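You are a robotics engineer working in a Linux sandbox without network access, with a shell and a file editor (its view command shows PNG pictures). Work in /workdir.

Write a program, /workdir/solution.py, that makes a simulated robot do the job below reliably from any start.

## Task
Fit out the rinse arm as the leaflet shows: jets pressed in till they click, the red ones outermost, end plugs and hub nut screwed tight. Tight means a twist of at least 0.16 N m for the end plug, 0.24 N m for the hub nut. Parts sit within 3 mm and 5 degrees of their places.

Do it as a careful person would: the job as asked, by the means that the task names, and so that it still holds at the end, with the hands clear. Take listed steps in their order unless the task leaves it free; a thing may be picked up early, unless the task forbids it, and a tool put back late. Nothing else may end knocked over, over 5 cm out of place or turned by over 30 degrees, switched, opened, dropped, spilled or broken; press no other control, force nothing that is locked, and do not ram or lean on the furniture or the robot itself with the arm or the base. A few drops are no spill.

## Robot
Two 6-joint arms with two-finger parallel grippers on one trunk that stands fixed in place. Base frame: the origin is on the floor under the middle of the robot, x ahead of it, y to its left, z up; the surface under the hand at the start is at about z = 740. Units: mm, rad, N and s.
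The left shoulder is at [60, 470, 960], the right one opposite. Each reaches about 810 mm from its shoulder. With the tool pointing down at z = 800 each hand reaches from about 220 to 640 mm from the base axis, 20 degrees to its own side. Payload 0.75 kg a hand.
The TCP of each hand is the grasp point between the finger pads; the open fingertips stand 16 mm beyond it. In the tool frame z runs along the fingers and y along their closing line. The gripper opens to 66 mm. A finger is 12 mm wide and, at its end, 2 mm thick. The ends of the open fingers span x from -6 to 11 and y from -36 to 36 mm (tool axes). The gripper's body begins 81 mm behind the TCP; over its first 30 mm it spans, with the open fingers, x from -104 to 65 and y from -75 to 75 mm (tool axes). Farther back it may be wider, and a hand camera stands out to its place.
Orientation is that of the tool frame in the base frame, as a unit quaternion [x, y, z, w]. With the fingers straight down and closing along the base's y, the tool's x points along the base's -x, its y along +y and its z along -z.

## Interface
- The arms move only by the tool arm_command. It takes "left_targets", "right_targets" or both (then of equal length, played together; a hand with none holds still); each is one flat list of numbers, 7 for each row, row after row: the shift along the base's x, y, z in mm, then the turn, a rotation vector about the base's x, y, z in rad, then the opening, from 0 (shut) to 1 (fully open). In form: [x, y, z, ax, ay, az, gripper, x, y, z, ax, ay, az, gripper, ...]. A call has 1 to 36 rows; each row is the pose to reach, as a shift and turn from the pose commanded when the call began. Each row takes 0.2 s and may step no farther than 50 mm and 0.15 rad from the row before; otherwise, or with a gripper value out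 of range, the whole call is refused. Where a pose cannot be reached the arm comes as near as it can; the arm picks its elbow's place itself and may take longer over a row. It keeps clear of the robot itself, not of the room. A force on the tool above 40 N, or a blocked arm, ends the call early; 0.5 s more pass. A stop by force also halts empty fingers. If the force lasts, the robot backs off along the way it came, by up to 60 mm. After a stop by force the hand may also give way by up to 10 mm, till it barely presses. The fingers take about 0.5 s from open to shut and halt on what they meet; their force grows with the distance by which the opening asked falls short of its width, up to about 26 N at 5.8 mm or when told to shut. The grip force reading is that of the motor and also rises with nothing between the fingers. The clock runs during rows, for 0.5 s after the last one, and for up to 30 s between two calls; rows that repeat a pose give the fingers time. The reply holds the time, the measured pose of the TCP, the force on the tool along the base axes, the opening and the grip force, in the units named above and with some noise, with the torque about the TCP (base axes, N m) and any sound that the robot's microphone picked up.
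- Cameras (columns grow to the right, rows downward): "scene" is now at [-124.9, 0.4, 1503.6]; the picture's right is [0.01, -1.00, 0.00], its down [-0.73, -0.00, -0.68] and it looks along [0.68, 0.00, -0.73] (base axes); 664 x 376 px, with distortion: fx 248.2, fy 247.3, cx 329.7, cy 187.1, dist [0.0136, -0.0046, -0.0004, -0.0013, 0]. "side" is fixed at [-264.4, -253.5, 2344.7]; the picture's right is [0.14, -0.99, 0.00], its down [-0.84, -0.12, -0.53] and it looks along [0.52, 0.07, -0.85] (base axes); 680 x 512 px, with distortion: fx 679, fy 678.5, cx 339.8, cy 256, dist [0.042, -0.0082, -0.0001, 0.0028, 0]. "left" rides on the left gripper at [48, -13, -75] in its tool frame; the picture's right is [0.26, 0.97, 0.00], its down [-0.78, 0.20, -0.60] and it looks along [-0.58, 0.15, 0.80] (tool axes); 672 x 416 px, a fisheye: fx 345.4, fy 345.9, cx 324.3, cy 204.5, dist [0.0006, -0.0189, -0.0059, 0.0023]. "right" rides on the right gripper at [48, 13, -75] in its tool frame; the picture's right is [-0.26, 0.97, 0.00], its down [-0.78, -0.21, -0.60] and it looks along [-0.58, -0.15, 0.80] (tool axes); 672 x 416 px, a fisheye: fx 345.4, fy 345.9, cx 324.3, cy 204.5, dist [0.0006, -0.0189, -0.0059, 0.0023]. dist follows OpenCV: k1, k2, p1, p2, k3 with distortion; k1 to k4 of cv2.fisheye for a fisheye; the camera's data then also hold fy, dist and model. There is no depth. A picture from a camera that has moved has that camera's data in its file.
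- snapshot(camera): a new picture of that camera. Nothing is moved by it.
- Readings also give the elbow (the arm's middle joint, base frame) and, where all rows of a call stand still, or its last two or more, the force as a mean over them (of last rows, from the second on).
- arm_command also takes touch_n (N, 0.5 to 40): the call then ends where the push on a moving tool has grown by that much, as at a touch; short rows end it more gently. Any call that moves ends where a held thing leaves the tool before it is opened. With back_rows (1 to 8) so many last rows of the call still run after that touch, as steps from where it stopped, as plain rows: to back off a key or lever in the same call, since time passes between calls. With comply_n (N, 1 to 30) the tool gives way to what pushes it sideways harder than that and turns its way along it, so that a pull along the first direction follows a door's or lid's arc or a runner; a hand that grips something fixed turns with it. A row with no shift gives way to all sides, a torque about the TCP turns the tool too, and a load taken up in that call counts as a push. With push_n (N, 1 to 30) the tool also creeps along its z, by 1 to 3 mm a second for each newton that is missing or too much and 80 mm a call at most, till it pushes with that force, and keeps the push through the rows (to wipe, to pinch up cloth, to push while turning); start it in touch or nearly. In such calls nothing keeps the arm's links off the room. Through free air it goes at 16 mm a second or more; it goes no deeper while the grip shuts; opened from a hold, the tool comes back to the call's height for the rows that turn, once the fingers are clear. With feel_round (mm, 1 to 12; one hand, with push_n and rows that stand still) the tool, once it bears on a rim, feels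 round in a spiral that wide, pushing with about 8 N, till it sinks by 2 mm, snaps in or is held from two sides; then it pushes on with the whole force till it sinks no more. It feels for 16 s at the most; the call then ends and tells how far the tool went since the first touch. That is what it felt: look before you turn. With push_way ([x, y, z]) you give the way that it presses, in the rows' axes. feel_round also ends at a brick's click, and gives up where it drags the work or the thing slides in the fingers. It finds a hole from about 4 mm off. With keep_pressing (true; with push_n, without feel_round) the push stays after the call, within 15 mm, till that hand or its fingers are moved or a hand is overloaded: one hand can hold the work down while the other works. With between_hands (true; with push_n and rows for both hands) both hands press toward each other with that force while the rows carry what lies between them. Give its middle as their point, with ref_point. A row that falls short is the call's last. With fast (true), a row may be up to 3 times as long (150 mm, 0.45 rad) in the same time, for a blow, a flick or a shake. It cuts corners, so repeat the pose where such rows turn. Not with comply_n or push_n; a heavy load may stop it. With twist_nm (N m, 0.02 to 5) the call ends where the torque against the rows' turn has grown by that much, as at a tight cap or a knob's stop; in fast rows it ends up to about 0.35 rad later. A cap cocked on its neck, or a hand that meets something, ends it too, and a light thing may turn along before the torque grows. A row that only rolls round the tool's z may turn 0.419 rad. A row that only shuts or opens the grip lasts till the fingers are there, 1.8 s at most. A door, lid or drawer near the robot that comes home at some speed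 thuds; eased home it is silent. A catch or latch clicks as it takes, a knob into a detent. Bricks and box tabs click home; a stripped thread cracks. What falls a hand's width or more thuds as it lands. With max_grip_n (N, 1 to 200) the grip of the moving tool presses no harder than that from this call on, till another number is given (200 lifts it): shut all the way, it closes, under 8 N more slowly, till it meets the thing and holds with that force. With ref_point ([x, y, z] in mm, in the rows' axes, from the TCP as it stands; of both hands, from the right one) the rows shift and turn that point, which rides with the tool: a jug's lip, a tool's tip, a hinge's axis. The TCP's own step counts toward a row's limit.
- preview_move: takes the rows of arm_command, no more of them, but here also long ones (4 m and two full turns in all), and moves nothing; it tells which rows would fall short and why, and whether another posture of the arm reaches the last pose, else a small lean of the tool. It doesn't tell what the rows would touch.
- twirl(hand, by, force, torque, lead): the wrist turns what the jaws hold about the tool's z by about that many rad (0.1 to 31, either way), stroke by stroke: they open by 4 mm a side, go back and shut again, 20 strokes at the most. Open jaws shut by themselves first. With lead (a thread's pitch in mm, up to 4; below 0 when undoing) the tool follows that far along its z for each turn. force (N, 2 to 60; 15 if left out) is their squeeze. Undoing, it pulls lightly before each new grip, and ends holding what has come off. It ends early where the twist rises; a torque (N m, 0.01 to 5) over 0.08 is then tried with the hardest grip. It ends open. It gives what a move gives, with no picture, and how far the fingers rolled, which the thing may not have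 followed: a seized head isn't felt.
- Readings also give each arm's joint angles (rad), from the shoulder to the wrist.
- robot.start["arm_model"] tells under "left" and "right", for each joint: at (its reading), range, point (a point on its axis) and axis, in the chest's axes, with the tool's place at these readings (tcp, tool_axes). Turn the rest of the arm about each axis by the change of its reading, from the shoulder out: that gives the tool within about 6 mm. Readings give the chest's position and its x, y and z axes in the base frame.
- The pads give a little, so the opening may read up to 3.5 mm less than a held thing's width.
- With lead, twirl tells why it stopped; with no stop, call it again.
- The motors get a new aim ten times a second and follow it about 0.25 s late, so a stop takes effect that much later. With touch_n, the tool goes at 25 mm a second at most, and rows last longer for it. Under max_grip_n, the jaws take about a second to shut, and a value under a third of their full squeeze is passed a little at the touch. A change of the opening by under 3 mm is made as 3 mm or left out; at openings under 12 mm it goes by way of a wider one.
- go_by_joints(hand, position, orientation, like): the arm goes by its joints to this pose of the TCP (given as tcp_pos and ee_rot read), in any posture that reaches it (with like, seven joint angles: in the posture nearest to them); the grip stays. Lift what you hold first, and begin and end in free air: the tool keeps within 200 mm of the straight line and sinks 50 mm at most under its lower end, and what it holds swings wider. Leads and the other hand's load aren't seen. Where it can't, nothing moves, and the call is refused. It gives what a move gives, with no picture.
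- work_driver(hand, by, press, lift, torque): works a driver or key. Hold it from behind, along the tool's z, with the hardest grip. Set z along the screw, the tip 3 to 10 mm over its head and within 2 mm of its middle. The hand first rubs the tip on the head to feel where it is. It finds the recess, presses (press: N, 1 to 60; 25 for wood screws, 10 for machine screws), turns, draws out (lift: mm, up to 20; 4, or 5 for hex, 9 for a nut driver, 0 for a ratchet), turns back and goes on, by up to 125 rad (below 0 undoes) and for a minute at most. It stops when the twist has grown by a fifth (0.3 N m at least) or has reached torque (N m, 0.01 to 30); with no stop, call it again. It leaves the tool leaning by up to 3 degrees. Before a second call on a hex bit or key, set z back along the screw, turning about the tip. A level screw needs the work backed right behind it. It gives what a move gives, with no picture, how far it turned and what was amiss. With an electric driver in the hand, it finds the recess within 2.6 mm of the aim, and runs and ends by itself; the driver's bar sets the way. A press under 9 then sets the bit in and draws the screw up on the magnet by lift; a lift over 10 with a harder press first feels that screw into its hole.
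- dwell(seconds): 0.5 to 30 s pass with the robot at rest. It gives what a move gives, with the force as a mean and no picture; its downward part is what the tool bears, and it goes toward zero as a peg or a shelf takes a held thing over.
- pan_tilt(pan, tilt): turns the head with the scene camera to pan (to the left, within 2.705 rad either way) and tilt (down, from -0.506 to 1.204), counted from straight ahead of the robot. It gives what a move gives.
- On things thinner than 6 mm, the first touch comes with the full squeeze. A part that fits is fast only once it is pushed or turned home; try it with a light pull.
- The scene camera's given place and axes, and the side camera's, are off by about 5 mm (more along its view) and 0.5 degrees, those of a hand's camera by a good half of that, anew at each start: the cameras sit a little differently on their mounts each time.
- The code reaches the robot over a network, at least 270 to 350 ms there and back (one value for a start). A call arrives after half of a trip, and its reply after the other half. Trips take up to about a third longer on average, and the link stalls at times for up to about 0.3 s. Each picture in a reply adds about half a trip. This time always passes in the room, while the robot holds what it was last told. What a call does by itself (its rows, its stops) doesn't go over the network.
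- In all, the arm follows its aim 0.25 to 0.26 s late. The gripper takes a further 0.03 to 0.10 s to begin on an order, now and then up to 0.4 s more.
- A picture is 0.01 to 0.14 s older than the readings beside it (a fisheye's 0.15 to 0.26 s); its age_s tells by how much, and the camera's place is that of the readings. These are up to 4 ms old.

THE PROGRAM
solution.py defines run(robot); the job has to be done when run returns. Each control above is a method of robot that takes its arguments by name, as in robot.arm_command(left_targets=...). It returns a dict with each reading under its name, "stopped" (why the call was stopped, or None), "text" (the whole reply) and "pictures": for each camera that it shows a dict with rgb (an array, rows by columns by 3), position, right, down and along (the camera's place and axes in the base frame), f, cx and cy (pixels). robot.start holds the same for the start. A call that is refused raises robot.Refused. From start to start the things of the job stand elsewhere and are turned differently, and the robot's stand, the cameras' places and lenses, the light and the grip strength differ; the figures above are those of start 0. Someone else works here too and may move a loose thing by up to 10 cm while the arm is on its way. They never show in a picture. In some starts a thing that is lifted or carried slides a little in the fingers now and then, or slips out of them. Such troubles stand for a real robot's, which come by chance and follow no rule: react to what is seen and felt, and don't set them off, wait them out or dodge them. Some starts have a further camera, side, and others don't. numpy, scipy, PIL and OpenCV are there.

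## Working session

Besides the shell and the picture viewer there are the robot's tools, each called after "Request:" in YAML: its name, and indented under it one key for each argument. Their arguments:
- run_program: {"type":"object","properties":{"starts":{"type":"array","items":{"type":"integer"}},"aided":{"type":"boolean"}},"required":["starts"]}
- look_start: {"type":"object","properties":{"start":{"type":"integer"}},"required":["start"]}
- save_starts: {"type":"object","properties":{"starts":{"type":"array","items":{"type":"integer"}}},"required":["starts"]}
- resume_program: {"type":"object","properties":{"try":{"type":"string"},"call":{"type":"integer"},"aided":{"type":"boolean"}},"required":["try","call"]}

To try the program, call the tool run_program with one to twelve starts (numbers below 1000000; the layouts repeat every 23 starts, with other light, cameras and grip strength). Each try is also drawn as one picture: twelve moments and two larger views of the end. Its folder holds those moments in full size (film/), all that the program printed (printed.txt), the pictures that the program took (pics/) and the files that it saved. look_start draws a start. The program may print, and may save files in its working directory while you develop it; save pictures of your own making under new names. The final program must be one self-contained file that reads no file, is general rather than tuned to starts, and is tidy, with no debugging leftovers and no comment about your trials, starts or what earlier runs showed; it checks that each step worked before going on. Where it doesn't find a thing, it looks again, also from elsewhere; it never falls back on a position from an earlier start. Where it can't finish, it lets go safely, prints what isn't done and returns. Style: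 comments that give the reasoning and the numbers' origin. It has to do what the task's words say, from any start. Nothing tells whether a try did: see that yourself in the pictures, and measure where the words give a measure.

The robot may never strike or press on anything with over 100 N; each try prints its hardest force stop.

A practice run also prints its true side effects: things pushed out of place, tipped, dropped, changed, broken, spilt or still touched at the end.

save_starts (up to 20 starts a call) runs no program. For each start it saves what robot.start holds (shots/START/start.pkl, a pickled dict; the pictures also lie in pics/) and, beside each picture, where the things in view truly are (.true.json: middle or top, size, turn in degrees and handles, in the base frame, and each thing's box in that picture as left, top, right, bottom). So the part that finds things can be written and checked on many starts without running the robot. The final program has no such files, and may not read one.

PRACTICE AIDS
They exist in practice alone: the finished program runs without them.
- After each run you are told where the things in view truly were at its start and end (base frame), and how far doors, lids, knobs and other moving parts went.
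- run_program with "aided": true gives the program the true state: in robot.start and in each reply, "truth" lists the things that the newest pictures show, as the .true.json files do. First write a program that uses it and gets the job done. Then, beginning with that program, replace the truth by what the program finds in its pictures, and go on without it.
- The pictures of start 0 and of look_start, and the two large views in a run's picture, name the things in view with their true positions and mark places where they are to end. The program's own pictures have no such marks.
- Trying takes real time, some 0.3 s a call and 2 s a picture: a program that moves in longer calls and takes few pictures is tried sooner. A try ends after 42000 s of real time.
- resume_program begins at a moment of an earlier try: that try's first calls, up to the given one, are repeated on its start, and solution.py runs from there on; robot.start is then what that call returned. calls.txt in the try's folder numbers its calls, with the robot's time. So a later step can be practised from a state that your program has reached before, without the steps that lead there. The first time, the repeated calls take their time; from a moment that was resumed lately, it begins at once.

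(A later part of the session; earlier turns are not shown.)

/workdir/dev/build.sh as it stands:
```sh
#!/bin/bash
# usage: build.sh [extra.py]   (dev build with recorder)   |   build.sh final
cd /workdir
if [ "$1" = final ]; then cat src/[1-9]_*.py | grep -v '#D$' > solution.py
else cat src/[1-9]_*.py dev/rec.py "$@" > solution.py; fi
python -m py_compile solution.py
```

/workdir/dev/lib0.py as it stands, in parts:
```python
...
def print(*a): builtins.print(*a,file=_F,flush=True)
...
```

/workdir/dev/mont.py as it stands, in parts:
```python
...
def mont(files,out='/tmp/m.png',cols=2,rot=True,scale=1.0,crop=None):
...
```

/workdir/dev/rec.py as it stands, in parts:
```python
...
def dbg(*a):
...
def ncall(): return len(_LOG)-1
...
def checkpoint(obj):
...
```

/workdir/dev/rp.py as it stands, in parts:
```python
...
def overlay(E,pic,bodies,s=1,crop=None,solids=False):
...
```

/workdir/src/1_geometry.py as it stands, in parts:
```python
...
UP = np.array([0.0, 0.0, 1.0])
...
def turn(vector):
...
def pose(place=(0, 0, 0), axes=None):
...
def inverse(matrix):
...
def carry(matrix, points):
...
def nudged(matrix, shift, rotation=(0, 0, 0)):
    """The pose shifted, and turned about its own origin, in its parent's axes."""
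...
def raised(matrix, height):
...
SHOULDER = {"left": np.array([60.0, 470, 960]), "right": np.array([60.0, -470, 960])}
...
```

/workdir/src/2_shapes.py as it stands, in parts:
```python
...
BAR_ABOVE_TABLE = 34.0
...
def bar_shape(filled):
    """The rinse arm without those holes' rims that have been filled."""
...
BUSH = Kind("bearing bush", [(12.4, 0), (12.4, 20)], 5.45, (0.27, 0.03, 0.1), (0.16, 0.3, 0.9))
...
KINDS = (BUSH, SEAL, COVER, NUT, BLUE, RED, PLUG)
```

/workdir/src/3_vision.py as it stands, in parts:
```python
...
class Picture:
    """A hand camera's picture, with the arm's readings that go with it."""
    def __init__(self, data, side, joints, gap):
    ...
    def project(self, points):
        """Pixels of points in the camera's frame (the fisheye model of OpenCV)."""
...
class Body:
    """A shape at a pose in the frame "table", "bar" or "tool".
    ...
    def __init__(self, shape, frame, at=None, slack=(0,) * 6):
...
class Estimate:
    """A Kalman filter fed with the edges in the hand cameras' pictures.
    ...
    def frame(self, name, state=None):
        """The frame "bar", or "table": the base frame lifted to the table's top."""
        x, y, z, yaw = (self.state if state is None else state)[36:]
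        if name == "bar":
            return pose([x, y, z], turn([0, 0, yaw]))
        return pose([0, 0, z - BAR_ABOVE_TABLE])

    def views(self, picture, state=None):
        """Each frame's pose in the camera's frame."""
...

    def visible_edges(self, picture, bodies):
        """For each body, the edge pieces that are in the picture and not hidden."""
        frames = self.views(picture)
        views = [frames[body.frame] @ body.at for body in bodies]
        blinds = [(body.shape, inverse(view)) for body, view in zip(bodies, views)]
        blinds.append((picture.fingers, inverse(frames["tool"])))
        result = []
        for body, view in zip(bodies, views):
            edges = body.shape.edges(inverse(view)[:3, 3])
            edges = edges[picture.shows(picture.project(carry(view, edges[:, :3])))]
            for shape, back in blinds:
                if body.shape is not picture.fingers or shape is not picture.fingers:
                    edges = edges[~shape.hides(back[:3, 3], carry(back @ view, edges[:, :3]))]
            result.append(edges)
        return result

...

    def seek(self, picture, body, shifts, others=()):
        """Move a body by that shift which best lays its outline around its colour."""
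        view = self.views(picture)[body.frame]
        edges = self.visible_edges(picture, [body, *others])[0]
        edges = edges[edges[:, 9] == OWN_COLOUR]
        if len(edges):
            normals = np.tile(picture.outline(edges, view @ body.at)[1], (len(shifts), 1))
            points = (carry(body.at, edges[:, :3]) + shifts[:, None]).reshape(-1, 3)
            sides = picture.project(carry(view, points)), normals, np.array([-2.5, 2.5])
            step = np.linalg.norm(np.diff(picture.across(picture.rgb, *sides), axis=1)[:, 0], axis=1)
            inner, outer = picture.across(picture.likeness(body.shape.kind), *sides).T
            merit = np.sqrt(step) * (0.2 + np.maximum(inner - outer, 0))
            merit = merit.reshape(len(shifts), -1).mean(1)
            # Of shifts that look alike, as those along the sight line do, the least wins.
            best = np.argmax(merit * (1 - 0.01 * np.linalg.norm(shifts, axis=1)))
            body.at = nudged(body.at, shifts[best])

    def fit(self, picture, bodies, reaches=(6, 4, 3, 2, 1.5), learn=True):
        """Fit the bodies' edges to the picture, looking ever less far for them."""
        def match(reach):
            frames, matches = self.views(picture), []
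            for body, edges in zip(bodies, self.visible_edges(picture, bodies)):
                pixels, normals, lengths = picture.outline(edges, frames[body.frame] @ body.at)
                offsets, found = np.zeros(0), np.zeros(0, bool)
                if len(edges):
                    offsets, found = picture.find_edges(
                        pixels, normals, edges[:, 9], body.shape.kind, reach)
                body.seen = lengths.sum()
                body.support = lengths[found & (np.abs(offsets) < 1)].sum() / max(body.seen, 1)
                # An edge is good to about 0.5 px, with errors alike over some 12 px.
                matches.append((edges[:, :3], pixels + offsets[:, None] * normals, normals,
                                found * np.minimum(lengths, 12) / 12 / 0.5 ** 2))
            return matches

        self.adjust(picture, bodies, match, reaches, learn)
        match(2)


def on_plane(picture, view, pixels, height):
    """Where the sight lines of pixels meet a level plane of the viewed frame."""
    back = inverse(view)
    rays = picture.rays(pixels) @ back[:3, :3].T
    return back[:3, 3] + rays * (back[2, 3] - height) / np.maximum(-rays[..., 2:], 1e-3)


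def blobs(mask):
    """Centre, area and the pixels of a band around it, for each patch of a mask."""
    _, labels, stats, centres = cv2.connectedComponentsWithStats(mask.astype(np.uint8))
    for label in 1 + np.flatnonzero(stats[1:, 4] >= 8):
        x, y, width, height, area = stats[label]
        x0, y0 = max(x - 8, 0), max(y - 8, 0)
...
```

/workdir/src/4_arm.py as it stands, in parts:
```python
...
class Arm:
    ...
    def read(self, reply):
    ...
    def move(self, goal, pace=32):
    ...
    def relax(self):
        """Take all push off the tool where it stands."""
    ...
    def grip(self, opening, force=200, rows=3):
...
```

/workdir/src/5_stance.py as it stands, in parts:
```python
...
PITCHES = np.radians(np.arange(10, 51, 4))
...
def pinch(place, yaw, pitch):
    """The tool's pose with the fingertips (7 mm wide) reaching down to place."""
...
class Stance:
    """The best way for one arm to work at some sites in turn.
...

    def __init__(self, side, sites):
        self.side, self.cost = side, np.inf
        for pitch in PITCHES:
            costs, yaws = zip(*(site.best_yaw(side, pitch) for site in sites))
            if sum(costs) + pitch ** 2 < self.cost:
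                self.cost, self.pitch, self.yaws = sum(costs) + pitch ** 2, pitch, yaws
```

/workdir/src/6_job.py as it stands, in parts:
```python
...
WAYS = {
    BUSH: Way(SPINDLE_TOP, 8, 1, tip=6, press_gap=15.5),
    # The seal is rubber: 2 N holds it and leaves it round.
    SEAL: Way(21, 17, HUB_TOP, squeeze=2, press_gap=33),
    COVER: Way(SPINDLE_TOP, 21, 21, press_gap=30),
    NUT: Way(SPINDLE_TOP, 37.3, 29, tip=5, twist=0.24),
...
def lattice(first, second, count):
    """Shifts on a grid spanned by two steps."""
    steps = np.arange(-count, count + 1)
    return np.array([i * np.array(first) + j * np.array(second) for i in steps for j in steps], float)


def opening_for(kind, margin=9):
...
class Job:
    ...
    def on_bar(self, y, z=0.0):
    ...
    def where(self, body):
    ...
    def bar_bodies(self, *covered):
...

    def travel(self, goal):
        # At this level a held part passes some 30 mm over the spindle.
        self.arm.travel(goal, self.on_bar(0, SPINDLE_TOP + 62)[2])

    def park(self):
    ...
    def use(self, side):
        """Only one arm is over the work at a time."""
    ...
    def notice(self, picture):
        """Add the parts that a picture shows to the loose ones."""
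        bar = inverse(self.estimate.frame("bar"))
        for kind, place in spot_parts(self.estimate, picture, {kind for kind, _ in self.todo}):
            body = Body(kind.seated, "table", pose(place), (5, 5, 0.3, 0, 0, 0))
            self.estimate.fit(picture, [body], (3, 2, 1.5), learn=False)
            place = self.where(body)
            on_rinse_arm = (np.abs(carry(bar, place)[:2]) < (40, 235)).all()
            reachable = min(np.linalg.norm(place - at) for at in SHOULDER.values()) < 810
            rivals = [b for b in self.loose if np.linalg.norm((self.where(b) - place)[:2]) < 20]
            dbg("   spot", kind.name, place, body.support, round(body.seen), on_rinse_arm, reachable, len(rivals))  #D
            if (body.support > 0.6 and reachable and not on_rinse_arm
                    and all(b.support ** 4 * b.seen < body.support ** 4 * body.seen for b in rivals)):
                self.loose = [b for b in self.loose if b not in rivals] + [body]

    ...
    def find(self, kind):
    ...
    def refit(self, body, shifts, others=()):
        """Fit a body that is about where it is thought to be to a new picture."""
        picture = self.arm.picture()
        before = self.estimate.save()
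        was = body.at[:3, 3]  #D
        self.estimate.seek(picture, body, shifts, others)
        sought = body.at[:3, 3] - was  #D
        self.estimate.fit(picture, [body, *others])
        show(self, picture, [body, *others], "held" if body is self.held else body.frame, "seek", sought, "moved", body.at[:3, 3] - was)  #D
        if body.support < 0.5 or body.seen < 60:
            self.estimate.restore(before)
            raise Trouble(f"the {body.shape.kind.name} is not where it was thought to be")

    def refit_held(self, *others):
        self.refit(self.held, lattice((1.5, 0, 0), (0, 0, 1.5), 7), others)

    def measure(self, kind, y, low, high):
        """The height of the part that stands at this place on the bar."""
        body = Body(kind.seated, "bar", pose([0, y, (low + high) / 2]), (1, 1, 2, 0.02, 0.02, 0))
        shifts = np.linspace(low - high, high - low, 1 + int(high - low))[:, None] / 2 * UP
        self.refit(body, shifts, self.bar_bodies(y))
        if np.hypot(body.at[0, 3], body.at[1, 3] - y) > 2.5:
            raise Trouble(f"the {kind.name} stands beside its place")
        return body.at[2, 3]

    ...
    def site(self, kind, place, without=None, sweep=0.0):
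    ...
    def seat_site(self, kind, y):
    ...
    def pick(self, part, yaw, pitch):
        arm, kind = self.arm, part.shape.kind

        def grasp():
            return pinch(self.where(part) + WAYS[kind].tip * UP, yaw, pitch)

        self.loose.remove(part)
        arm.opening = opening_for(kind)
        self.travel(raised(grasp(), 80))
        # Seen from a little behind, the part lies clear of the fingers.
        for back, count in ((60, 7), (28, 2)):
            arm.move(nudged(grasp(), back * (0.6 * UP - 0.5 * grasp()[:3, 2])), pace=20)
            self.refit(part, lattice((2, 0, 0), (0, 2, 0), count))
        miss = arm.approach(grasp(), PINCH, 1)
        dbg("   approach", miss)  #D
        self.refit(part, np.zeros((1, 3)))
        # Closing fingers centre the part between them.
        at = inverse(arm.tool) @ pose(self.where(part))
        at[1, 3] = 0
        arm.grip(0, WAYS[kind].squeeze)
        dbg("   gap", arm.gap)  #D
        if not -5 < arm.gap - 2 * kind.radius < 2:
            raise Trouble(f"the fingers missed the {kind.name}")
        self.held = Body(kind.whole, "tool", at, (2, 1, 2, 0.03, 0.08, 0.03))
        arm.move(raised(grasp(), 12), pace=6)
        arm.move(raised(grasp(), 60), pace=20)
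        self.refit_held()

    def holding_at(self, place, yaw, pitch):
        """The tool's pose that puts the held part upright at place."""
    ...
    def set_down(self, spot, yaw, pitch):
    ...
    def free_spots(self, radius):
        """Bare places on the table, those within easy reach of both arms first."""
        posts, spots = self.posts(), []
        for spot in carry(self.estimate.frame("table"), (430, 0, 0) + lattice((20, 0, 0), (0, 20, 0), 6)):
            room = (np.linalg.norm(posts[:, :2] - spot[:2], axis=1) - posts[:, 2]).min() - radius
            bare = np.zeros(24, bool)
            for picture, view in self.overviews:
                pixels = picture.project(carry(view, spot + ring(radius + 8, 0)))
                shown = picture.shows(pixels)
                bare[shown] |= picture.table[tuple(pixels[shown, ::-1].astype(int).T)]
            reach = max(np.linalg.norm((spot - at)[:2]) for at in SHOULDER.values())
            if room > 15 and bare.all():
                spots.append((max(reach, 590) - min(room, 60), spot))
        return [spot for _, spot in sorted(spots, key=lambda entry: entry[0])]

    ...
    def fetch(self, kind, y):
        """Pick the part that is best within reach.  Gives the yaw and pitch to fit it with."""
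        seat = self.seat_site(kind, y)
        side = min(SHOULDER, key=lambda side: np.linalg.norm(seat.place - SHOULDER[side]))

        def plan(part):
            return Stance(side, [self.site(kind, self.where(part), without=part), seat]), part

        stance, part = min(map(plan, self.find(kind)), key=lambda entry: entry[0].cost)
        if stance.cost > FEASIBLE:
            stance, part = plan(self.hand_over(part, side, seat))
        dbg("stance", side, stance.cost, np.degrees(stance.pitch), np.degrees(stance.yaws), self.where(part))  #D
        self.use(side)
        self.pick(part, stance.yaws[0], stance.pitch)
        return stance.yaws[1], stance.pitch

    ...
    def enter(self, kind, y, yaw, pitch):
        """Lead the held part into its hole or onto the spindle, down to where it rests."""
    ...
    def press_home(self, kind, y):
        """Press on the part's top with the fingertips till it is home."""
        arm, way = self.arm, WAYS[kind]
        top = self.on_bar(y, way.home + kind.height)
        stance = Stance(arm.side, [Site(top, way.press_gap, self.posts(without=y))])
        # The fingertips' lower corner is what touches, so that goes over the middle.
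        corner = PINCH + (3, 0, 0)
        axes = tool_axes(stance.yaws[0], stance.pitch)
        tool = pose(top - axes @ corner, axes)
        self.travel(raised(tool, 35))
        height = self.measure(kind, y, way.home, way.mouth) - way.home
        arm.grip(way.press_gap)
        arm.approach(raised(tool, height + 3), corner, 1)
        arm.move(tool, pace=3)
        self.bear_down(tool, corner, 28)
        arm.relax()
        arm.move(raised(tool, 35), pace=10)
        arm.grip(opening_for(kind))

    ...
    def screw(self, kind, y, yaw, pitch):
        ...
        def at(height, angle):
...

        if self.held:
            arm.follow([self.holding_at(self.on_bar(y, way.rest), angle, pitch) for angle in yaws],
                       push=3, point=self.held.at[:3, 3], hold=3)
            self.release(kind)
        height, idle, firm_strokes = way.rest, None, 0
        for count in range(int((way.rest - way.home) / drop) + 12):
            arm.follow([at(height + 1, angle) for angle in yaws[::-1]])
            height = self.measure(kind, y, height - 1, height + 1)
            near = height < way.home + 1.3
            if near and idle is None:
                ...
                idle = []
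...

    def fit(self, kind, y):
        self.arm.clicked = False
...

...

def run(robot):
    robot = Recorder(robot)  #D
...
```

```bash
cd /workdir; cut -c1-170 runs/023_start0/log.txt | sed 's/  */ /g' | grep -v spot | tail -42; grep spot runs/023_start0/log.txt | sed 's/  */ /g' | cut -c1-80 | head -60
```

```text
CHECKPOINT 0
=== STEP bearing bush 0 0.0
7 cal sup 0.97/896 True [ 581.59 -153.04 773.5 0.01]
9 cal sup 0.86/1035 True [ 587.46 -153.16 772.8 -0. ]
11 cal sup 0.98/1451 True [ 587.56 -153.74 771.8 -0.01]
13 cal sup 0.91/541 True [ 587.79 -153.71 771.71 -0.01]
15 survey right ['end p', 'hub c', 'hub n']
17 survey right ['end p', 'hub c', 'hub n']
19 survey right ['end p', 'hub c', 'hub n', 'red j', 'blue ', 'blue ', 'blue ', 'hub s']
21 survey right ['end p', 'hub c', 'hub n', 'red j', 'blue ', 'beari', 'red j', 'blue ', 'blue ', 'blue ', 'hub s']
24 cal sup 0.95/876 True [ 583.82 -146.94 771.62 0.01]
26 cal sup 0.95/1161 True [ 583.59 -146.55 771.62 0.01]
28 cal sup 0.90/679 True [ 583.29 -146.12 771.67 0.01]
30 survey left ['end p', 'hub c', 'hub n', 'red j', 'blue ', 'red j', 'blue ', 'blue ', 'blue ', 'beari', 'hub s']
32 survey left ['end p', 'hub c', 'hub n', 'red j', 'blue ', 'red j', 'blue ', 'blue ', 'blue ', 'beari', 'hub s']
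34 survey left ['end p', 'hub c', 'hub n', 'red j', 'blue ', 'red j', 'blue ', 'blue ', 'blue ', 'beari', 'hub s']
36 survey left ['end p', 'hub c', 'hub n', 'red j', 'blue ', 'red j', 'blue ', 'blue ', 'blue ', 'beari', 'hub s', 'end p']
stance left 0.03 10.0 [-38.42 -97.28] [486.3 131.86 737.96]
39 table [486.4 131.9 0.1] lean[0. 0.] T[ 4. -3. 2.] 0 sup 1.00/460 seek [0. 0. 0.] moved [0.07 0. 0.06]
41 table [486.3 132.1 0. ] lean[0. 0.] T[ 4. -3. 2.] 0 sup 1.00/570 seek [0. 0. 0.] moved [-0.08 0.21 -0.07]
 approach [0.41 0.81 0.42]
45 table [486.2 132. -0.1] lean[0. 0.] T[ 4. -3. 2.] 0 sup 0.98/702 seek [0. 0. 0.] moved [-0.07 -0.07 -0.09]
 gap 23.2
49 held [ 6.6 -0.1 23.1] lean[ 0.4 -0.1] T[ 3. -4. 1.] 0 sup 0.88/600 seek [0. 0. 0.] moved [ 0.58 -0.07 -0.14]
51 held [ 6.5 -0.1 23.1] lean[-0.6 0.9] T[ 2. -2. 2.] 1 sup 1.00/600 1.00/533 seek [0. 0. 0.] moved [-0.07 -0. 0.05]
 >> 56 left hand out of reach, approached as far as the arm can: row 26 (row 26: joint 2 at its end (1 is at the shoulder); short by 3.0 mm and 0.0 rad)
 >> 57 stopped in row 5 (left hand): the force on the tool passed its limit at 40 N (the readings are from after the stop); the commanded pose is now the measured one
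!!! TROUBLE stopped in row 5 (left hand): the force on the tool passed its limit at 40 N (the readings are from after the stop); the commanded pose is now the measured on
CHECKPOINT 57
 spot end plug [385.81 -5.57 753.35] 1.0 99 False True 0
 spot blue jet [1049.59 207.96 753.36] 0.38 31 False False 0
 spot hub cover [ 686.88 -428.71 737.31] 0.98 223 False True 0
 spot hub nut [ 600.29 -438.25 737.33] 0.98 183 False True 0
 spot hub cover [ 686.99 -429.56 737.41] 0.98 288 False True 1
 spot hub nut [ 600.3 -438.96 737.41] 0.99 247 False True 1
 spot red jet [ 396.08 -331.42 753.57] 1.0 79 False True 0
 spot blue jet [ 398.66 -286.25 753.57] 1.0 79 False True 0
 spot blue jet [ 401.2 -241.06 753.57] 1.0 77 False True 0
 spot blue jet [ 390.92 -151.83 753.58] 0.98 81 False True 0
 spot hub seal [690.91 161.17 737.59] 0.99 90 False True 0
 spot bearing bush [494.41 126.24 737.62] 0.99 139 False True 0
 spot red jet [ 389.27 -107.63 753.6 ] 1.0 83 False True 0
 spot end plug [ 553.68 -254.99 753.6 ] 0.43 75 True True 0
 spot end plug [386.3 -7.01 753.59] 1.0 94 False True 1
 spot blue jet [ 398.55 -287.09 753.61] 0.98 84 False True 1
 spot blue jet [ 401.03 -241.96 753.6 ] 0.99 85 False True 1
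 spot blue jet [ 390.71 -152.74 753.6 ] 1.0 80 False True 1
 spot blue jet [387.74 -62.47 753.6 ] 1.0 84 False True 0
 spot hub seal [690.48 160.85 737.61] 1.0 164 False True 1
 spot bearing bush [486.3 131.86 737.74] 1.0 223 False True 1
 spot red jet [ 384.11 -103.63 753.72] 0.98 64 False True 1
 spot end plug [379.61 -4.14 753.71] 1.0 93 False True 1
 spot end plug [1058.14 67.05 753.71] 0.25 40 False False 0
 spot end plug [1046.12 -270.01 753.7 ] 0.46 34 False False 0
 spot end plug [1049.18 -186.99 753.71] 0.36 35 False False 0
 spot blue jet [382.05 -58.63 753.71] 0.96 71 False True 1
 spot blue jet [ 386.24 -148.84 753.72] 1.0 57 False True 1
 spot blue jet [ 398.84 -256.14 753.72] 0.64 32 False True 1
 spot hub seal [682.52 170.38 737.72] 0.99 254 False True 1
 spot bearing bush [486.86 131.65 737.8 ] 0.97 163 False True 1
 spot hub seal [683.04 170.13 737.8 ] 1.0 197 False True 1
 spot bearing bush [486.57 132.44 737.94] 0.96 161 False True 1
 spot bearing bush [ 678.92 -410.98 737.88] 0.38 81 False True 0
 spot red jet [ 383.99 -103.31 753.93] 0.96 66 False True 1
 spot red jet [ 393.4 -327.9 753.95] 0.97 47 False True 1
 spot end plug [380.03 -3.5 753.92] 1.0 94 False True 1
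 spot end plug [ 391.33 -384.02 753.94] 1.0 52 False True 0
 spot blue jet [382.09 -58.27 753.93] 0.96 71 False True 1
 spot blue jet [ 386.07 -148.44 753.93] 0.98 62 False True 1
 spot blue jet [ 397.23 -237.34 753.94] 0.99 52 False True 1
 spot blue jet [ 395.45 -282.64 753.94] 0.96 50 False True 1
 spot hub cover [ 687.02 -421.22 737.86] 0.95 122 False True 1
 spot hub nut [ 599.88 -431.1 737.87] 0.86 95 False True 1
```

```bash
cd /workdir; python - <<'E'
p='src/3_vision.py';s=open(p).read()
s=s.replace('''        """The frame "bar", or "table": the base frame lifted to the table's top."""
        x, y, z, yaw = (self.state if state is None else state)[36:]
        if name == "bar":
            return pose([x, y, z], turn([0, 0, yaw]))
        return pose([0, 0, z - BAR_ABOVE_TABLE])
''','''        """The frame "bar", or "table": the same one lowered to the table's top."""
        x, y, z, yaw = (self.state if state is None else state)[36:]
        return pose([x, y, z - BAR_ABOVE_TABLE * (name == "table")], turn([0, 0, yaw]))
''')
open(p,'w').write(s)
p='src/6_job.py';s=open(p).read()
s=s.replace('''        seat = self.seat_site(kind, y)
        side = min(''','''        parts, seat = self.find(kind), self.seat_site(kind, y)
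        side = min(''')
s=s.replace("min(map(plan, self.find(kind)),","min(map(plan, parts),")
s=s.replace('''        for spot in carry(self.estimate.frame("table"), (430, 0, 0) + lattice((20, 0, 0), (0, 20, 0), 6)):''','''        for spot in (430, 0, self.on_bar(0, -BAR_ABOVE_TABLE)[2]) + lattice((20, 0, 0), (0, 20, 0), 6):''')
s=s.replace("body.support > 0.6 and reachable","body.support > 0.75 and reachable")
s=s.replace('''        bar = inverse(self.estimate.frame("bar"))
''','').replace("(np.abs(carry(bar, place)[:2]) < (40, 235)).all()","(np.abs(body.at[:2, 3]) < (40, 235)).all()")
s=s.replace('''            dbg("   spot", kind.name, place, body.support, round(body.seen), on_rinse_arm, reachable, len(rivals))  #D
''','''            if body.support < 0.9 and reachable: dbg("   spot", kind.name, place, body.support, round(body.seen), on_rinse_arm, len(rivals))  #D
''')
open(p,'w').write(s)
E
dev/build.sh
cat > dev/rp2.py <<'E'
from rp import *
def load(run):
    d=sorted(glob.glob(f'/workdir/runs/{run}*'))[0];L=[];f=open(d+'/log.pkl','rb')
    while True:
        try:L.append(pickle.load(f))
        except EOFError:break
    files=sorted(p for p in glob.glob(d+'/pics/*.png') if not os.path.basename(p).startswith('000'));k=0
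    for n,kw,o in L:
        if n=='snapshot': o['file']=files[k] if k<len(files) else None;k+=1
    return d,L
def rgb(o): return cv2.imread(o['file'])[...,::-1]
def kind_of(n): return next(k for k in KINDS if k.name==n)
def state(d,L,i):
    st,cov,an,side,q,B=pickle.load(open(f'{d}/s{i:03d}.pkl','rb'));E=Estimate();E.state,E.covariance,E.anchor,E.bar_known=st,cov,an,True
    j=i
    while side+'_finger_gap' not in L[j][2]:j-=1
    B=[Body((kind_of(k).whole if w else kind_of(k).seated) if k else bar_shape(()),f,at) for f,at,k,w in B]
    return E,Picture({**L[i][2]['pictures'][side],'rgb':rgb(L[i][2])},side,q,L[j][2][side+'_finger_gap']),B
E
cat > dev/z.py <<'E'
# z.py RUN [-f] [-n] i...   crops (or full pictures with -f), overlay unless -n
from rp2 import *
d,L=load(sys.argv[1]);out=[];full='-f' in sys.argv;bare='-n' in sys.argv
for i in [int(a) for a in sys.argv[2:] if a[0]!='-']:
    E,pic,B=state(d,L,i);c=pic.project(carry(E.views(pic)[B[0].frame]@B[0].at,[0,0,6.]))
    im=overlay(E,pic,[] if bare else B,.8 if full else 2,None if full else (*c,190,170));out.append((255*(im/255)**.8).astype(np.uint8))
mont(out,cols=min(len(out),(2 if len(out)<5 else 3) if full else 4),rot=False)
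E
cd dev; python z.py 023 -f 15 17 19 21 30 32 34 36
```

```text
(no output)
```

Request:
run_program:
  starts: [0]
  aided: true

```text
start 0: the program ran to its end; ended at 722 s after 282 calls; force stops 0; side effects: none; picture: runs/024_start0/film.png
truly, at the start (base frame, mm): bearing bush middle [490.0, 129.0, 750.0], turned -87.0 degrees; hub seal middle [687.0, 166.0, 744.0], turned -125.0 degrees; hub cover middle [687.0, -425.0, 744.0], turned -95.0 degrees; red drive jet middle [386.0, -105.0, 760.0], turned -88.0 degrees; blue fan jet middle [384.0, -60.0, 760.0], turned -88.0 degrees; blue fan jet middle [388.0, -150.0, 760.0], turned -88.0 degrees; blue fan jet middle [396.0, -284.0, 760.0], turned -93.0 degrees; blue fan jet middle [398.0, -239.0, 760.0], turned -93.0 degrees; red drive jet middle [394.0, -329.0, 760.0], turned -93.0 degrees; end plug middle [382.0, -5.0, 759.0], turned -88.0 degrees; end plug middle [391.0, -384.0, 759.0], turned -93.0 degrees; hub nut middle [599.0, -435.0, 747.0], turned -127.0 degrees; left jet rack middle [385.0, -75.0, 748.0], turned -88.0 degrees; right jet rack middle [395.0, -314.0, 748.0], turned -93.0 degrees; rinse arm middle [585.0, -150.0, 785.0], turned -90.0 degrees
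truly, at the end (base frame, mm): bearing bush middle [584.0, -150.0, 785.0], turned -149.0 degrees; hub seal middle [687.0, 166.0, 744.0], turned -125.0 degrees; hub cover middle [687.0, -425.0, 744.0], turned -95.0 degrees; red drive jet middle [386.0, -105.0, 760.0], turned -88.0 degrees; blue fan jet middle [384.0, -60.0, 760.0], turned -88.0 degrees; blue fan jet middle [388.0, -150.0, 760.0], turned -88.0 degrees; blue fan jet middle [396.0, -284.0, 760.0], turned -93.0 degrees; blue fan jet middle [398.0, -239.0, 760.0], turned -93.0 degrees; red drive jet middle [394.0, -329.0, 760.0], turned -93.0 degrees; end plug middle [382.0, -5.0, 759.0], turned -88.0 degrees; end plug middle [391.0, -384.0, 759.0], turned -93.0 degrees; hub nut middle [599.0, -435.0, 747.0], turned -127.0 degrees; left jet rack middle [385.0, -75.0, 748.0], turned -88.0 degrees; right jet rack middle [395.0, -314.0, 748.0], turned -93.0 degrees; rinse arm middle [585.0, -150.0, 785.0], turned -90.0 degrees
TROUBLE bearing bush the bearing bush is not where it was thought to be
TROUBLE bearing bush no bearing bush is to be seen
TROUBLE bearing bush no bearing bush is to be seen
Not done: ['bearing bush', 'hub seal', 'hub cover', 'hub nut', 'blue jet', 'blue jet', 'blue jet', 'blue jet', 'red jet', 'red jet', 'end plug', 'end plug']
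```

```bash
cd /workdir; cat > dev/lg.sh <<'E'
#!/bin/bash
# lg.sh RUN [from-regex] [n]
f=$(ls -d /workdir/runs/$1*/ | head -1)log.txt
sed -e 's/  */ /g' -e 's/\[ /[/g' -e 's/ \]/]/g' -e 's/seek \[0. 0. 0.\] //' -e 's/; the commanded pose is.*//' $f | grep -v 'survey\|CHECKP' | if [ -n "$2" ]; then grep -m1 -A${3:-40} -- "$2"; else cat; fi | cut -c1-150
E
dev/lg.sh 024 'hand over' 62
```

```text
(no output)
```

View /tmp/m.png

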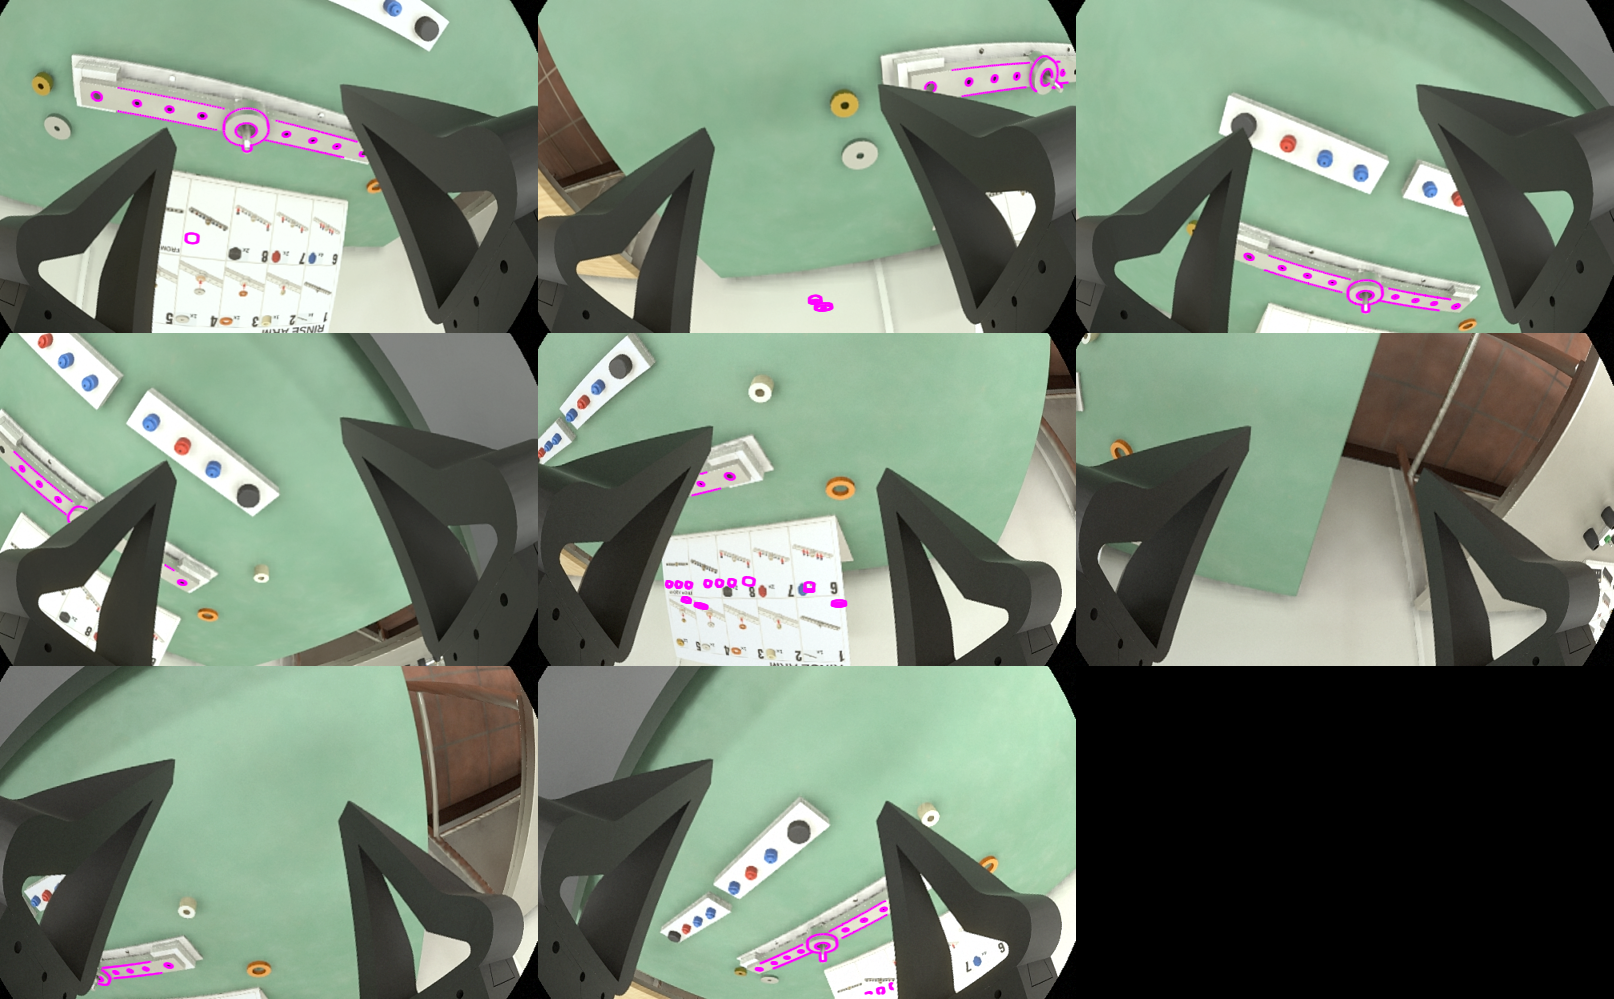

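```bash
cd /workdir; dev/lg.sh 024 'stance' 58
```

```text
stance right 2.11 50.0 [64.67 1.76] [486.58 131.71 738.48]
40 table [-95.9 278.3 0.1] lean[0. 0.] T[5. -3. 2.] 0 sup 0.98/382 seek [0. 2. 0.] moved [-1.22 -0.12 0.04]
42 table [-95.6 278.5 -0.] lean[0. 0.] T[4. -3. 2.] 0 sup 0.98/513 moved [0.31 0.19 -0.1]
 approach [-0.49 0.38 -0.45]
46 table [-95.3 278.9 0.] lean[0. 0.] T[4. -3. 2.] 0 sup 0.91/573 moved [0.28 0.33 0.06]
 gap 23.8
50 held [11.6 -0.3 21.] lean[-1.3 1.4] T[3. -3. 2.] 2 sup 0.95/491 seek [1.5 0. -3.] moved [0.66 -0.33 -0.4]
52 held [11.6 -0.4 21.3] lean[0.7 -0.1] T[1. -4. 2.] 0 sup 0.91/480 0.96/810 moved [-0.05 -0.1 0.3]
 approach [0.16 0.25 -0.51]
 down [-0.3 -0.32 2.94] 0 [-0.7 -0.5 2.6]
 down [-0.5 -0.43 2.54] 1.6 [-1. -1.7 3.6]
 down [-0.44 -0.7 -1.6] 0 [-4. -3.4 2.3]
60 held [11.6 -0.2 21.3] lean[-0.6 2.6] T[1. -4. 2.] 3 sup 0.83/486 0.98/1277 moved [-0.03 0.22 -0.02]
 entered? [-0.48 -0.2 35.81] 38.5
66 bar [-0.4 0.4 10.8] lean[-2.2 -0.4] T[1. -3. -1.] 1 sup 0.57/528 0.95/1271 seek [0. 0. -10.5] moved [-0.39 0.38 -10.67]
 press 4 [1.38 0.28 3.18] [-9.4 -5.9 8.9] 15.8
 press 8 [1.2 -0.6 1.59] [-7.9 -5.1 13.5] 15.8
 press 12 [1.39 -1.12 0.65] [0. -0.2 16.2] 15.8
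 press 16 [1.52 -1.4 -0.23] [7.2 4.4 20.9] 15.8
 press 20 [1.79 -1.58 -0.44] [4.3 2.3 22.6] 15.7
 press 24 [1.8 -1.58 -0.43] [6.4 3.4 27.9] 15.8
 press 28 [1.76 -1.67 -0.43] [2.6 2.7 29.6] 15.7
84 bar [0.2 0.1 11.1] lean[1.2 -0.] T[0. -4. -8.] 0 sup 0.22/513 0.93/1250 seek [0. 0. -9.5] moved [0.21 0.07 -10.41]
!!! TROUBLE the bearing bush is not where it was thought to be
 spot end plug [550.69 -237.79 754.1] 0.37 76 True 0
 spot blue jet [399.08 -258. 754.11] 0.57 36 False 0
 spot hub nut [681.53 170.9 738.1] 0.57 176 False 1
 spot bearing bush [678.56 -412.18 738.11] 0.34 81 False 1
 spot hub nut [599.63 -431.31 738.11] 0.86 95 False 1
 spot bearing bush [679.36 -410.78 738.14] 0.48 90 False 1
 spot hub nut [681.81 170.06 738.16] 0.6 166 False 1
 spot hub nut [599.41 -431.36 738.14] 0.83 106 False 1
 spot bearing bush [680.25 -410.27 738.15] 0.44 81 False 0
 spot hub nut [599.16 -431.59 738.15] 0.85 95 False 0
 spot end plug [550.74 -237.82 754.02] 0.32 76 True 0
 spot bearing bush [678.21 -411.23 738.07] 0.5 90 False 1
 spot hub nut [681.13 170.21 738.09] 0.59 166 False 1
 spot hub nut [599.26 -431.52 738.07] 0.87 105 False 1
!!! TROUBLE no bearing bush is to be seen
 spot end plug [549.43 -237.76 753.93] 0.42 76 True 0
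 spot blue jet [399.06 -257.1 753.96] 0.76 26 False 1
 spot bearing bush [677.26 -412.43 737.94] 0.47 81 False 1
 spot hub nut [599.43 -431.67 737.94] 0.84 95 False 1
 spot bearing bush [678.08 -411.09 737.97] 0.49 90 False 1
 spot hub nut [599.59 -431.15 737.97] 0.88 106 False 1
 spot bearing bush [677.39 -412.68 738.01] 0.43 81 False 0
 spot hub nut [599.61 -431.39 737.98] 0.86 95 False 0
 spot end plug [550.53 -250.33 754.02] 0.37 76 True 0
 spot bearing bush [678.54 -411.04 738.01] 0.44 90 False 1
 spot hub nut [681.52 169.59 738.03] 0.57 166 False 1
!!! TROUBLE no bearing bush is to be seen
 spot end plug [549.61 -238.02 754.02] 0.4 76 True 0
 spot bearing bush [678.69 -411.03 738.01] 0.37 81 False 1
 spot hub nut [599.67 -431.55 738.] 0.82 95 False 1
 spot hub nut [599.88 -431.14 738.02] 0.87 146 False 1
 spot bearing bush [680.02 -410.17 738.01] 0.5 90 False 1
 spot hub nut [681.05 170.25 738.03] 0.58 166 False 1
 spot hub nut [599.8 -431.58 738.] 0.83 105 False 1
```

```bash
cd /workdir/dev; python z.py 024 50 60 66 84
```

```text
(no output)
```

View /tmp/m.png

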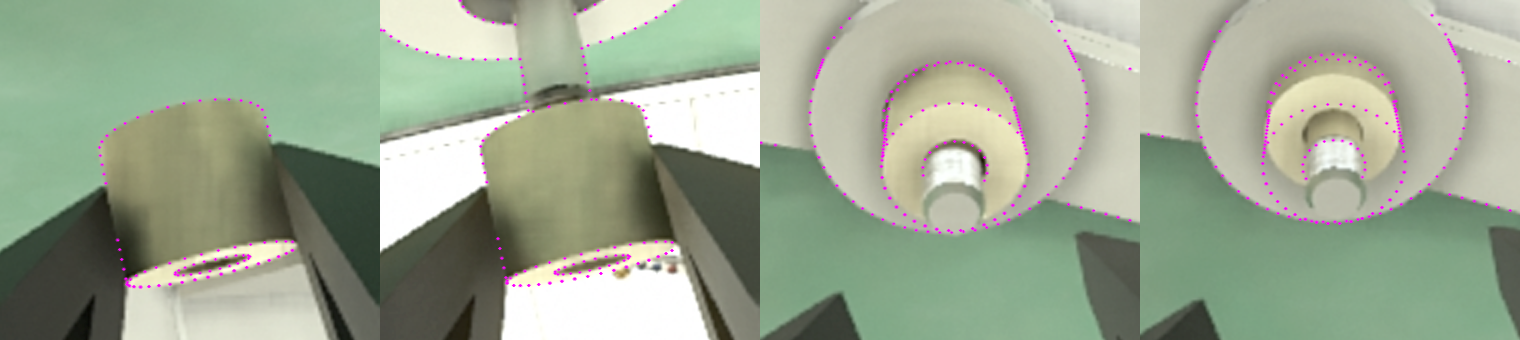

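```bash
cd /workdir; python - <<'E'
p='src/3_vision.py';s=open(p).read()
a=s.index('    def seek(');b=s.index('    def fit(self')
s=s[:a]+s[b:]
s=s.replace('''    def visible_edges(self, picture, bodies):
        """For each body, the edge pieces that are in the picture and not hidden."""
        frames = self.views(picture)
        views = [frames[body.frame] @ body.at for body in bodies]
        blinds = [(body.shape, inverse(view)) for body, view in zip(bodies, views)]
''','''    def visible_edges(self, picture, bodies, others=()):
        """For each body, the edge pieces that are in the picture and not hidden."""
        frames = self.views(picture)
        views = [frames[body.frame] @ body.at for body in [*bodies, *others]]
        blinds = [(body.shape, inverse(view)) for body, view in zip([*bodies, *others], views)]
''')
s=s.replace('''reaches=(6, 4, 3, 2, 1.5), learn=True):
        """Fit the bodies' edges to the picture, looking ever less far for them."""''','''reaches=(6, 4, 3, 2, 1.5), learn=True, others=()):
        """Fit the bodies' edges to the picture, looking ever less far for them.

        The others only hide what lies behind them.
        """''')
s=s.replace("self.visible_edges(picture, bodies)):\n                pixels, normals, lengths","self.visible_edges(picture, bodies, others)):\n                pixels, normals, lengths")
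s=s.replace('''        match(2)

''','''        match(2)

    def search(self, picture, body, starts, others=()):
        """Fit one body from each of these poses on, till a fit is convincing; keep the best."""
        best = -1, body.at
        for body.at in starts:
            self.fit(picture, [body], (8, 4, 2), learn=False, others=others)
            merit = body.support * min(body.seen / 100, 1)
            if merit > best[0] + 0.03:
                best = merit, body.at
            if merit > 0.82:
                break
        body.at = best[1]

''',1)
open(p,'w').write(s)
p='src/6_job.py';s=open(p).read()
s=s.replace('''    """Shifts on a grid spanned by two steps."""
    steps = np.arange(-count, count + 1)
    return np.array([i * np.array(first) + j * np.array(second) for i in steps for j in steps], float)
''','''    """Shifts on a grid spanned by two steps, the least first."""
    steps = np.arange(-count, count + 1.0)
    shifts = [i * np.array(first) + j * np.array(second) for i in steps for j in steps]
    return np.array(sorted(shifts, key=np.linalg.norm))
''')
s=s.replace('''        self.estimate.seek(picture, body, shifts, others)
        sought = body.at[:3, 3] - was  #D
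''','''        self.estimate.search(picture, body, [nudged(body.at, shift) for shift in shifts], others)
''').replace('"seek", sought, ','')
s=s.replace("lattice((1.5, 0, 0), (0, 0, 1.5), 7)","lattice((3, 0, 0), (0, 0, 3), 3)")
a=s.index('    def measure(');b=s.index('        if np.hypot(body.at[0, 3]')
s=s[:a]+'''    def measure(self, kind, y, likely):
        """The height of the part that stands at this place on the bar."""
        body = Body(kind.seated, "bar", pose([0, y, likely]), (1, 1, 2, 0.02, 0.02, 0))
        rises = sorted(np.arange(WAYS[kind].home, WAYS[kind].mouth, 2.5) - likely, key=abs)
        self.refit(body, [rise * UP for rise in [0, *rises]], self.bar_bodies(y))
'''+s[b:]
s=s.replace("self.measure(kind, y, way.home, way.mouth) - way.home","self.measure(kind, y, way.rest) - way.home").replace("self.measure(kind, y, way.home, way.mouth)","self.measure(kind, y, way.home)").replace("self.measure(kind, y, height - 1, height + 1)","self.measure(kind, y, height)")
s=s.replace("for back, count in ((60, 7), (28, 2)):","for back, count in ((60, 3), (28, 1)):").replace("lattice((2, 0, 0), (0, 2, 0), count)","lattice((5, 0, 0), (0, 5, 0), count)")
s=s.replace('''        parts, seat = self.find(kind), self.seat_site(kind, y)
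        side = min(SHOULDER, key=lambda side: np.linalg.norm(seat.place - SHOULDER[side]))
''','''        parts, seat, side = self.find(kind), self.seat_site(kind, y), self.side_for(y)
''')
s=s.replace('''    def travel(self, goal):''','''    def side_for(self, y):
        return min(SHOULDER, key=lambda side: np.linalg.norm(self.on_bar(y) - SHOULDER[side]))

    def travel(self, goal):''')
a=s.index('    def fit(self, kind, y):');b=s.index('def run(robot)')
s=s[:a]+'''    def stands_in_place(self, kind, y):
        """Look whether the part is on its place already; if so, give a yaw and pitch for it."""
        self.use(self.side_for(y))
        seat = self.seat_site(kind, y)
        stance = Stance(self.arm.side, [seat])
        self.arm.opening = opening_for(kind)
        self.travel(raised(pinch(seat.place, stance.yaws[0], stance.pitch), 45))
        try:
            self.measure(kind, y, WAYS[kind].rest)
        except Trouble:
            return None
        return stance.yaws[0], stance.pitch

    def fit(self, kind, y, again):
        angles = again and self.calibrated == set(SHOULDER) and self.stands_in_place(kind, y)
        if not angles:
            angles = self.fetch(kind, y)
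            self.arm.clicked = False
            self.enter(kind, y, *angles)
        (self.screw if WAYS[kind].twist else self.push_fit)(kind, y, *angles)
        self.fitted.append(Body(kind.seated, "bar", pose([0, y, WAYS[kind].home])))

    def let_go(self, y):
        """Free the hand after trouble: a part stays in its place or goes on the table."""
        arm = self.arm
        if self.held and arm.gap > 5:
            kind = self.held.shape.kind
            offset = self.where(self.held) - self.on_bar(y)
            if np.hypot(*offset[:2]) > 3 or offset[2] > WAYS[kind].mouth - 2:
                plans = [(Stance(arm.side, [self.site(kind, spot)], [self.pitch]), spot)
                         for spot in self.free_spots(kind.radius + 15)[::3]]
                stance, spot = min(plans, key=lambda plan: plan[0].cost)
                self.set_down(spot, stance.yaws[0], stance.pitch)
        arm.relax()
        self.held = None
        arm.grip(max(arm.opening, arm.gap + 10))
        arm.move(raised(arm.tool, 30), pace=12)

    def work(self):
        while self.todo:
            checkpoint(self); dbg("=== STEP", self.todo[0][0].name, self.todo[0][1], self.arm.reply["t"])  #D
            for attempt in range(4):
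                try:
                    self.fit(*self.todo[0], again=attempt > 0)
                    break
                except Trouble as trouble:
                    dbg("!!! TROUBLE", trouble); print("TROUBLE", ncall(), self.todo[0][0].name, str(trouble)[:70]); checkpoint(self)  #D
                    self.let_go(self.todo[0][1])
                    self.loose = []
            else:
                break
            self.todo.pop(0)
        self.park()


'''+s[b:]
s=s.replace('''        self.loose.remove(part)
''','''        self.loose.remove(part)
        self.pitch = pitch
''')
s=s.replace('''        self.refit_held()
        self.arm.move(self.holding_at(spot + 5 * UP, yaw, pitch), pace=8)
''','''        self.arm.move(self.holding_at(spot + 14 * UP, yaw, pitch), pace=8)
''')
open(p,'w').write(s)
p='src/5_stance.py';s=open(p).read()
s=s.replace("def __init__(self, side, sites):","def __init__(self, side, sites, pitches=PITCHES):").replace("for pitch in PITCHES:","for pitch in pitches:")
open(p,'w').write(s)
E
dev/build.sh
cat > dev/t7.py <<'E'
from rp2 import *
import time
d,L=load('024')
for i in(66,84):
    E,pic,B=state(d,L,i);t=time.time();b=Body(BUSH.seated,'bar',pose([0,0,8]),(1,1,2,.02,.02,0));o=[Body(bar_shape([0]),'bar')]
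    E.search(pic,b,[pose([0,0,z]) for z in(8,8.5,6,11,3.5,13.5,1,16,18.5)],o);E.fit(pic,[b,*o]);print(b.at[:3,3],b.support,b.seen,time.time()-t)
E
cd dev; python t7.py
```

```text
[-0.57  0.36  8.6 ] 0.8688005516059897 432.8685931439687 0.12906956672668457
[-0.79 -0.48  1.44] 0.9655617234665369 332.13590684152683 0.25118422508239746
```

Request:
run_program:
  starts: [0]
  aided: true

```text
start 0: the program ran to its end; ended at 2196 s after 1076 calls; force stops 0; side effects: none; picture: runs/025_start0/film.png
truly, at the start (base frame, mm): bearing bush middle [490.0, 129.0, 750.0], turned -87.0 degrees; hub seal middle [687.0, 166.0, 744.0], turned -125.0 degrees; hub cover middle [687.0, -425.0, 744.0], turned -95.0 degrees; red drive jet middle [386.0, -105.0, 760.0], turned -88.0 degrees; blue fan jet middle [384.0, -60.0, 760.0], turned -88.0 degrees; blue fan jet middle [388.0, -150.0, 760.0], turned -88.0 degrees; blue fan jet middle [396.0, -284.0, 760.0], turned -93.0 degrees; blue fan jet middle [398.0, -239.0, 760.0], turned -93.0 degrees; red drive jet middle [394.0, -329.0, 760.0], turned -93.0 degrees; end plug middle [382.0, -5.0, 759.0], turned -88.0 degrees; end plug middle [391.0, -384.0, 759.0], turned -93.0 degrees; hub nut middle [599.0, -435.0, 747.0], turned -127.0 degrees; left jet rack middle [385.0, -75.0, 748.0], turned -88.0 degrees; right jet rack middle [395.0, -314.0, 748.0], turned -93.0 degrees; rinse arm middle [585.0, -150.0, 785.0], turned -90.0 degrees
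truly, at the end (base frame, mm): bearing bush middle [585.0, -150.0, 785.0], turned -148.0 degrees; hub seal middle [584.0, -151.0, 789.0], turned 126.0 degrees; hub cover middle [585.0, -150.0, 799.0], turned -69.0 degrees; red drive jet middle [585.0, -285.0, 779.0], turned -92.0 degrees; blue fan jet middle [585.0, -245.0, 779.0], turned -95.0 degrees; blue fan jet middle [585.0, -205.0, 779.0], turned -76.0 degrees; blue fan jet middle [585.0, -55.0, 779.0], turned -158.0 degrees; blue fan jet middle [585.0, -95.0, 779.0], turned -92.0 degrees; red drive jet middle [585.0, -15.0, 779.0], turned -30.0 degrees; end plug middle [585.0, -337.0, 777.0], turned -87.0 degrees; end plug middle [391.0, -385.0, 759.0], turned -98.0 degrees; hub nut middle [585.0, -150.0, 810.0], turned -87.0 degrees; right jet rack middle [395.0, -316.0, 748.0], turned -94.0 degrees
TROUBLE 143 hub seal stopped in row 6 (right hand): the held thing left the tool; the comma
TROUBLE 955 end plug the end plug is out of reach
TROUBLE 994 end plug the end plug is out of reach
TROUBLE 1033 end plug the end plug is out of reach
TROUBLE 1072 end plug the end plug is out of reach
Not done: ['end plug']
```

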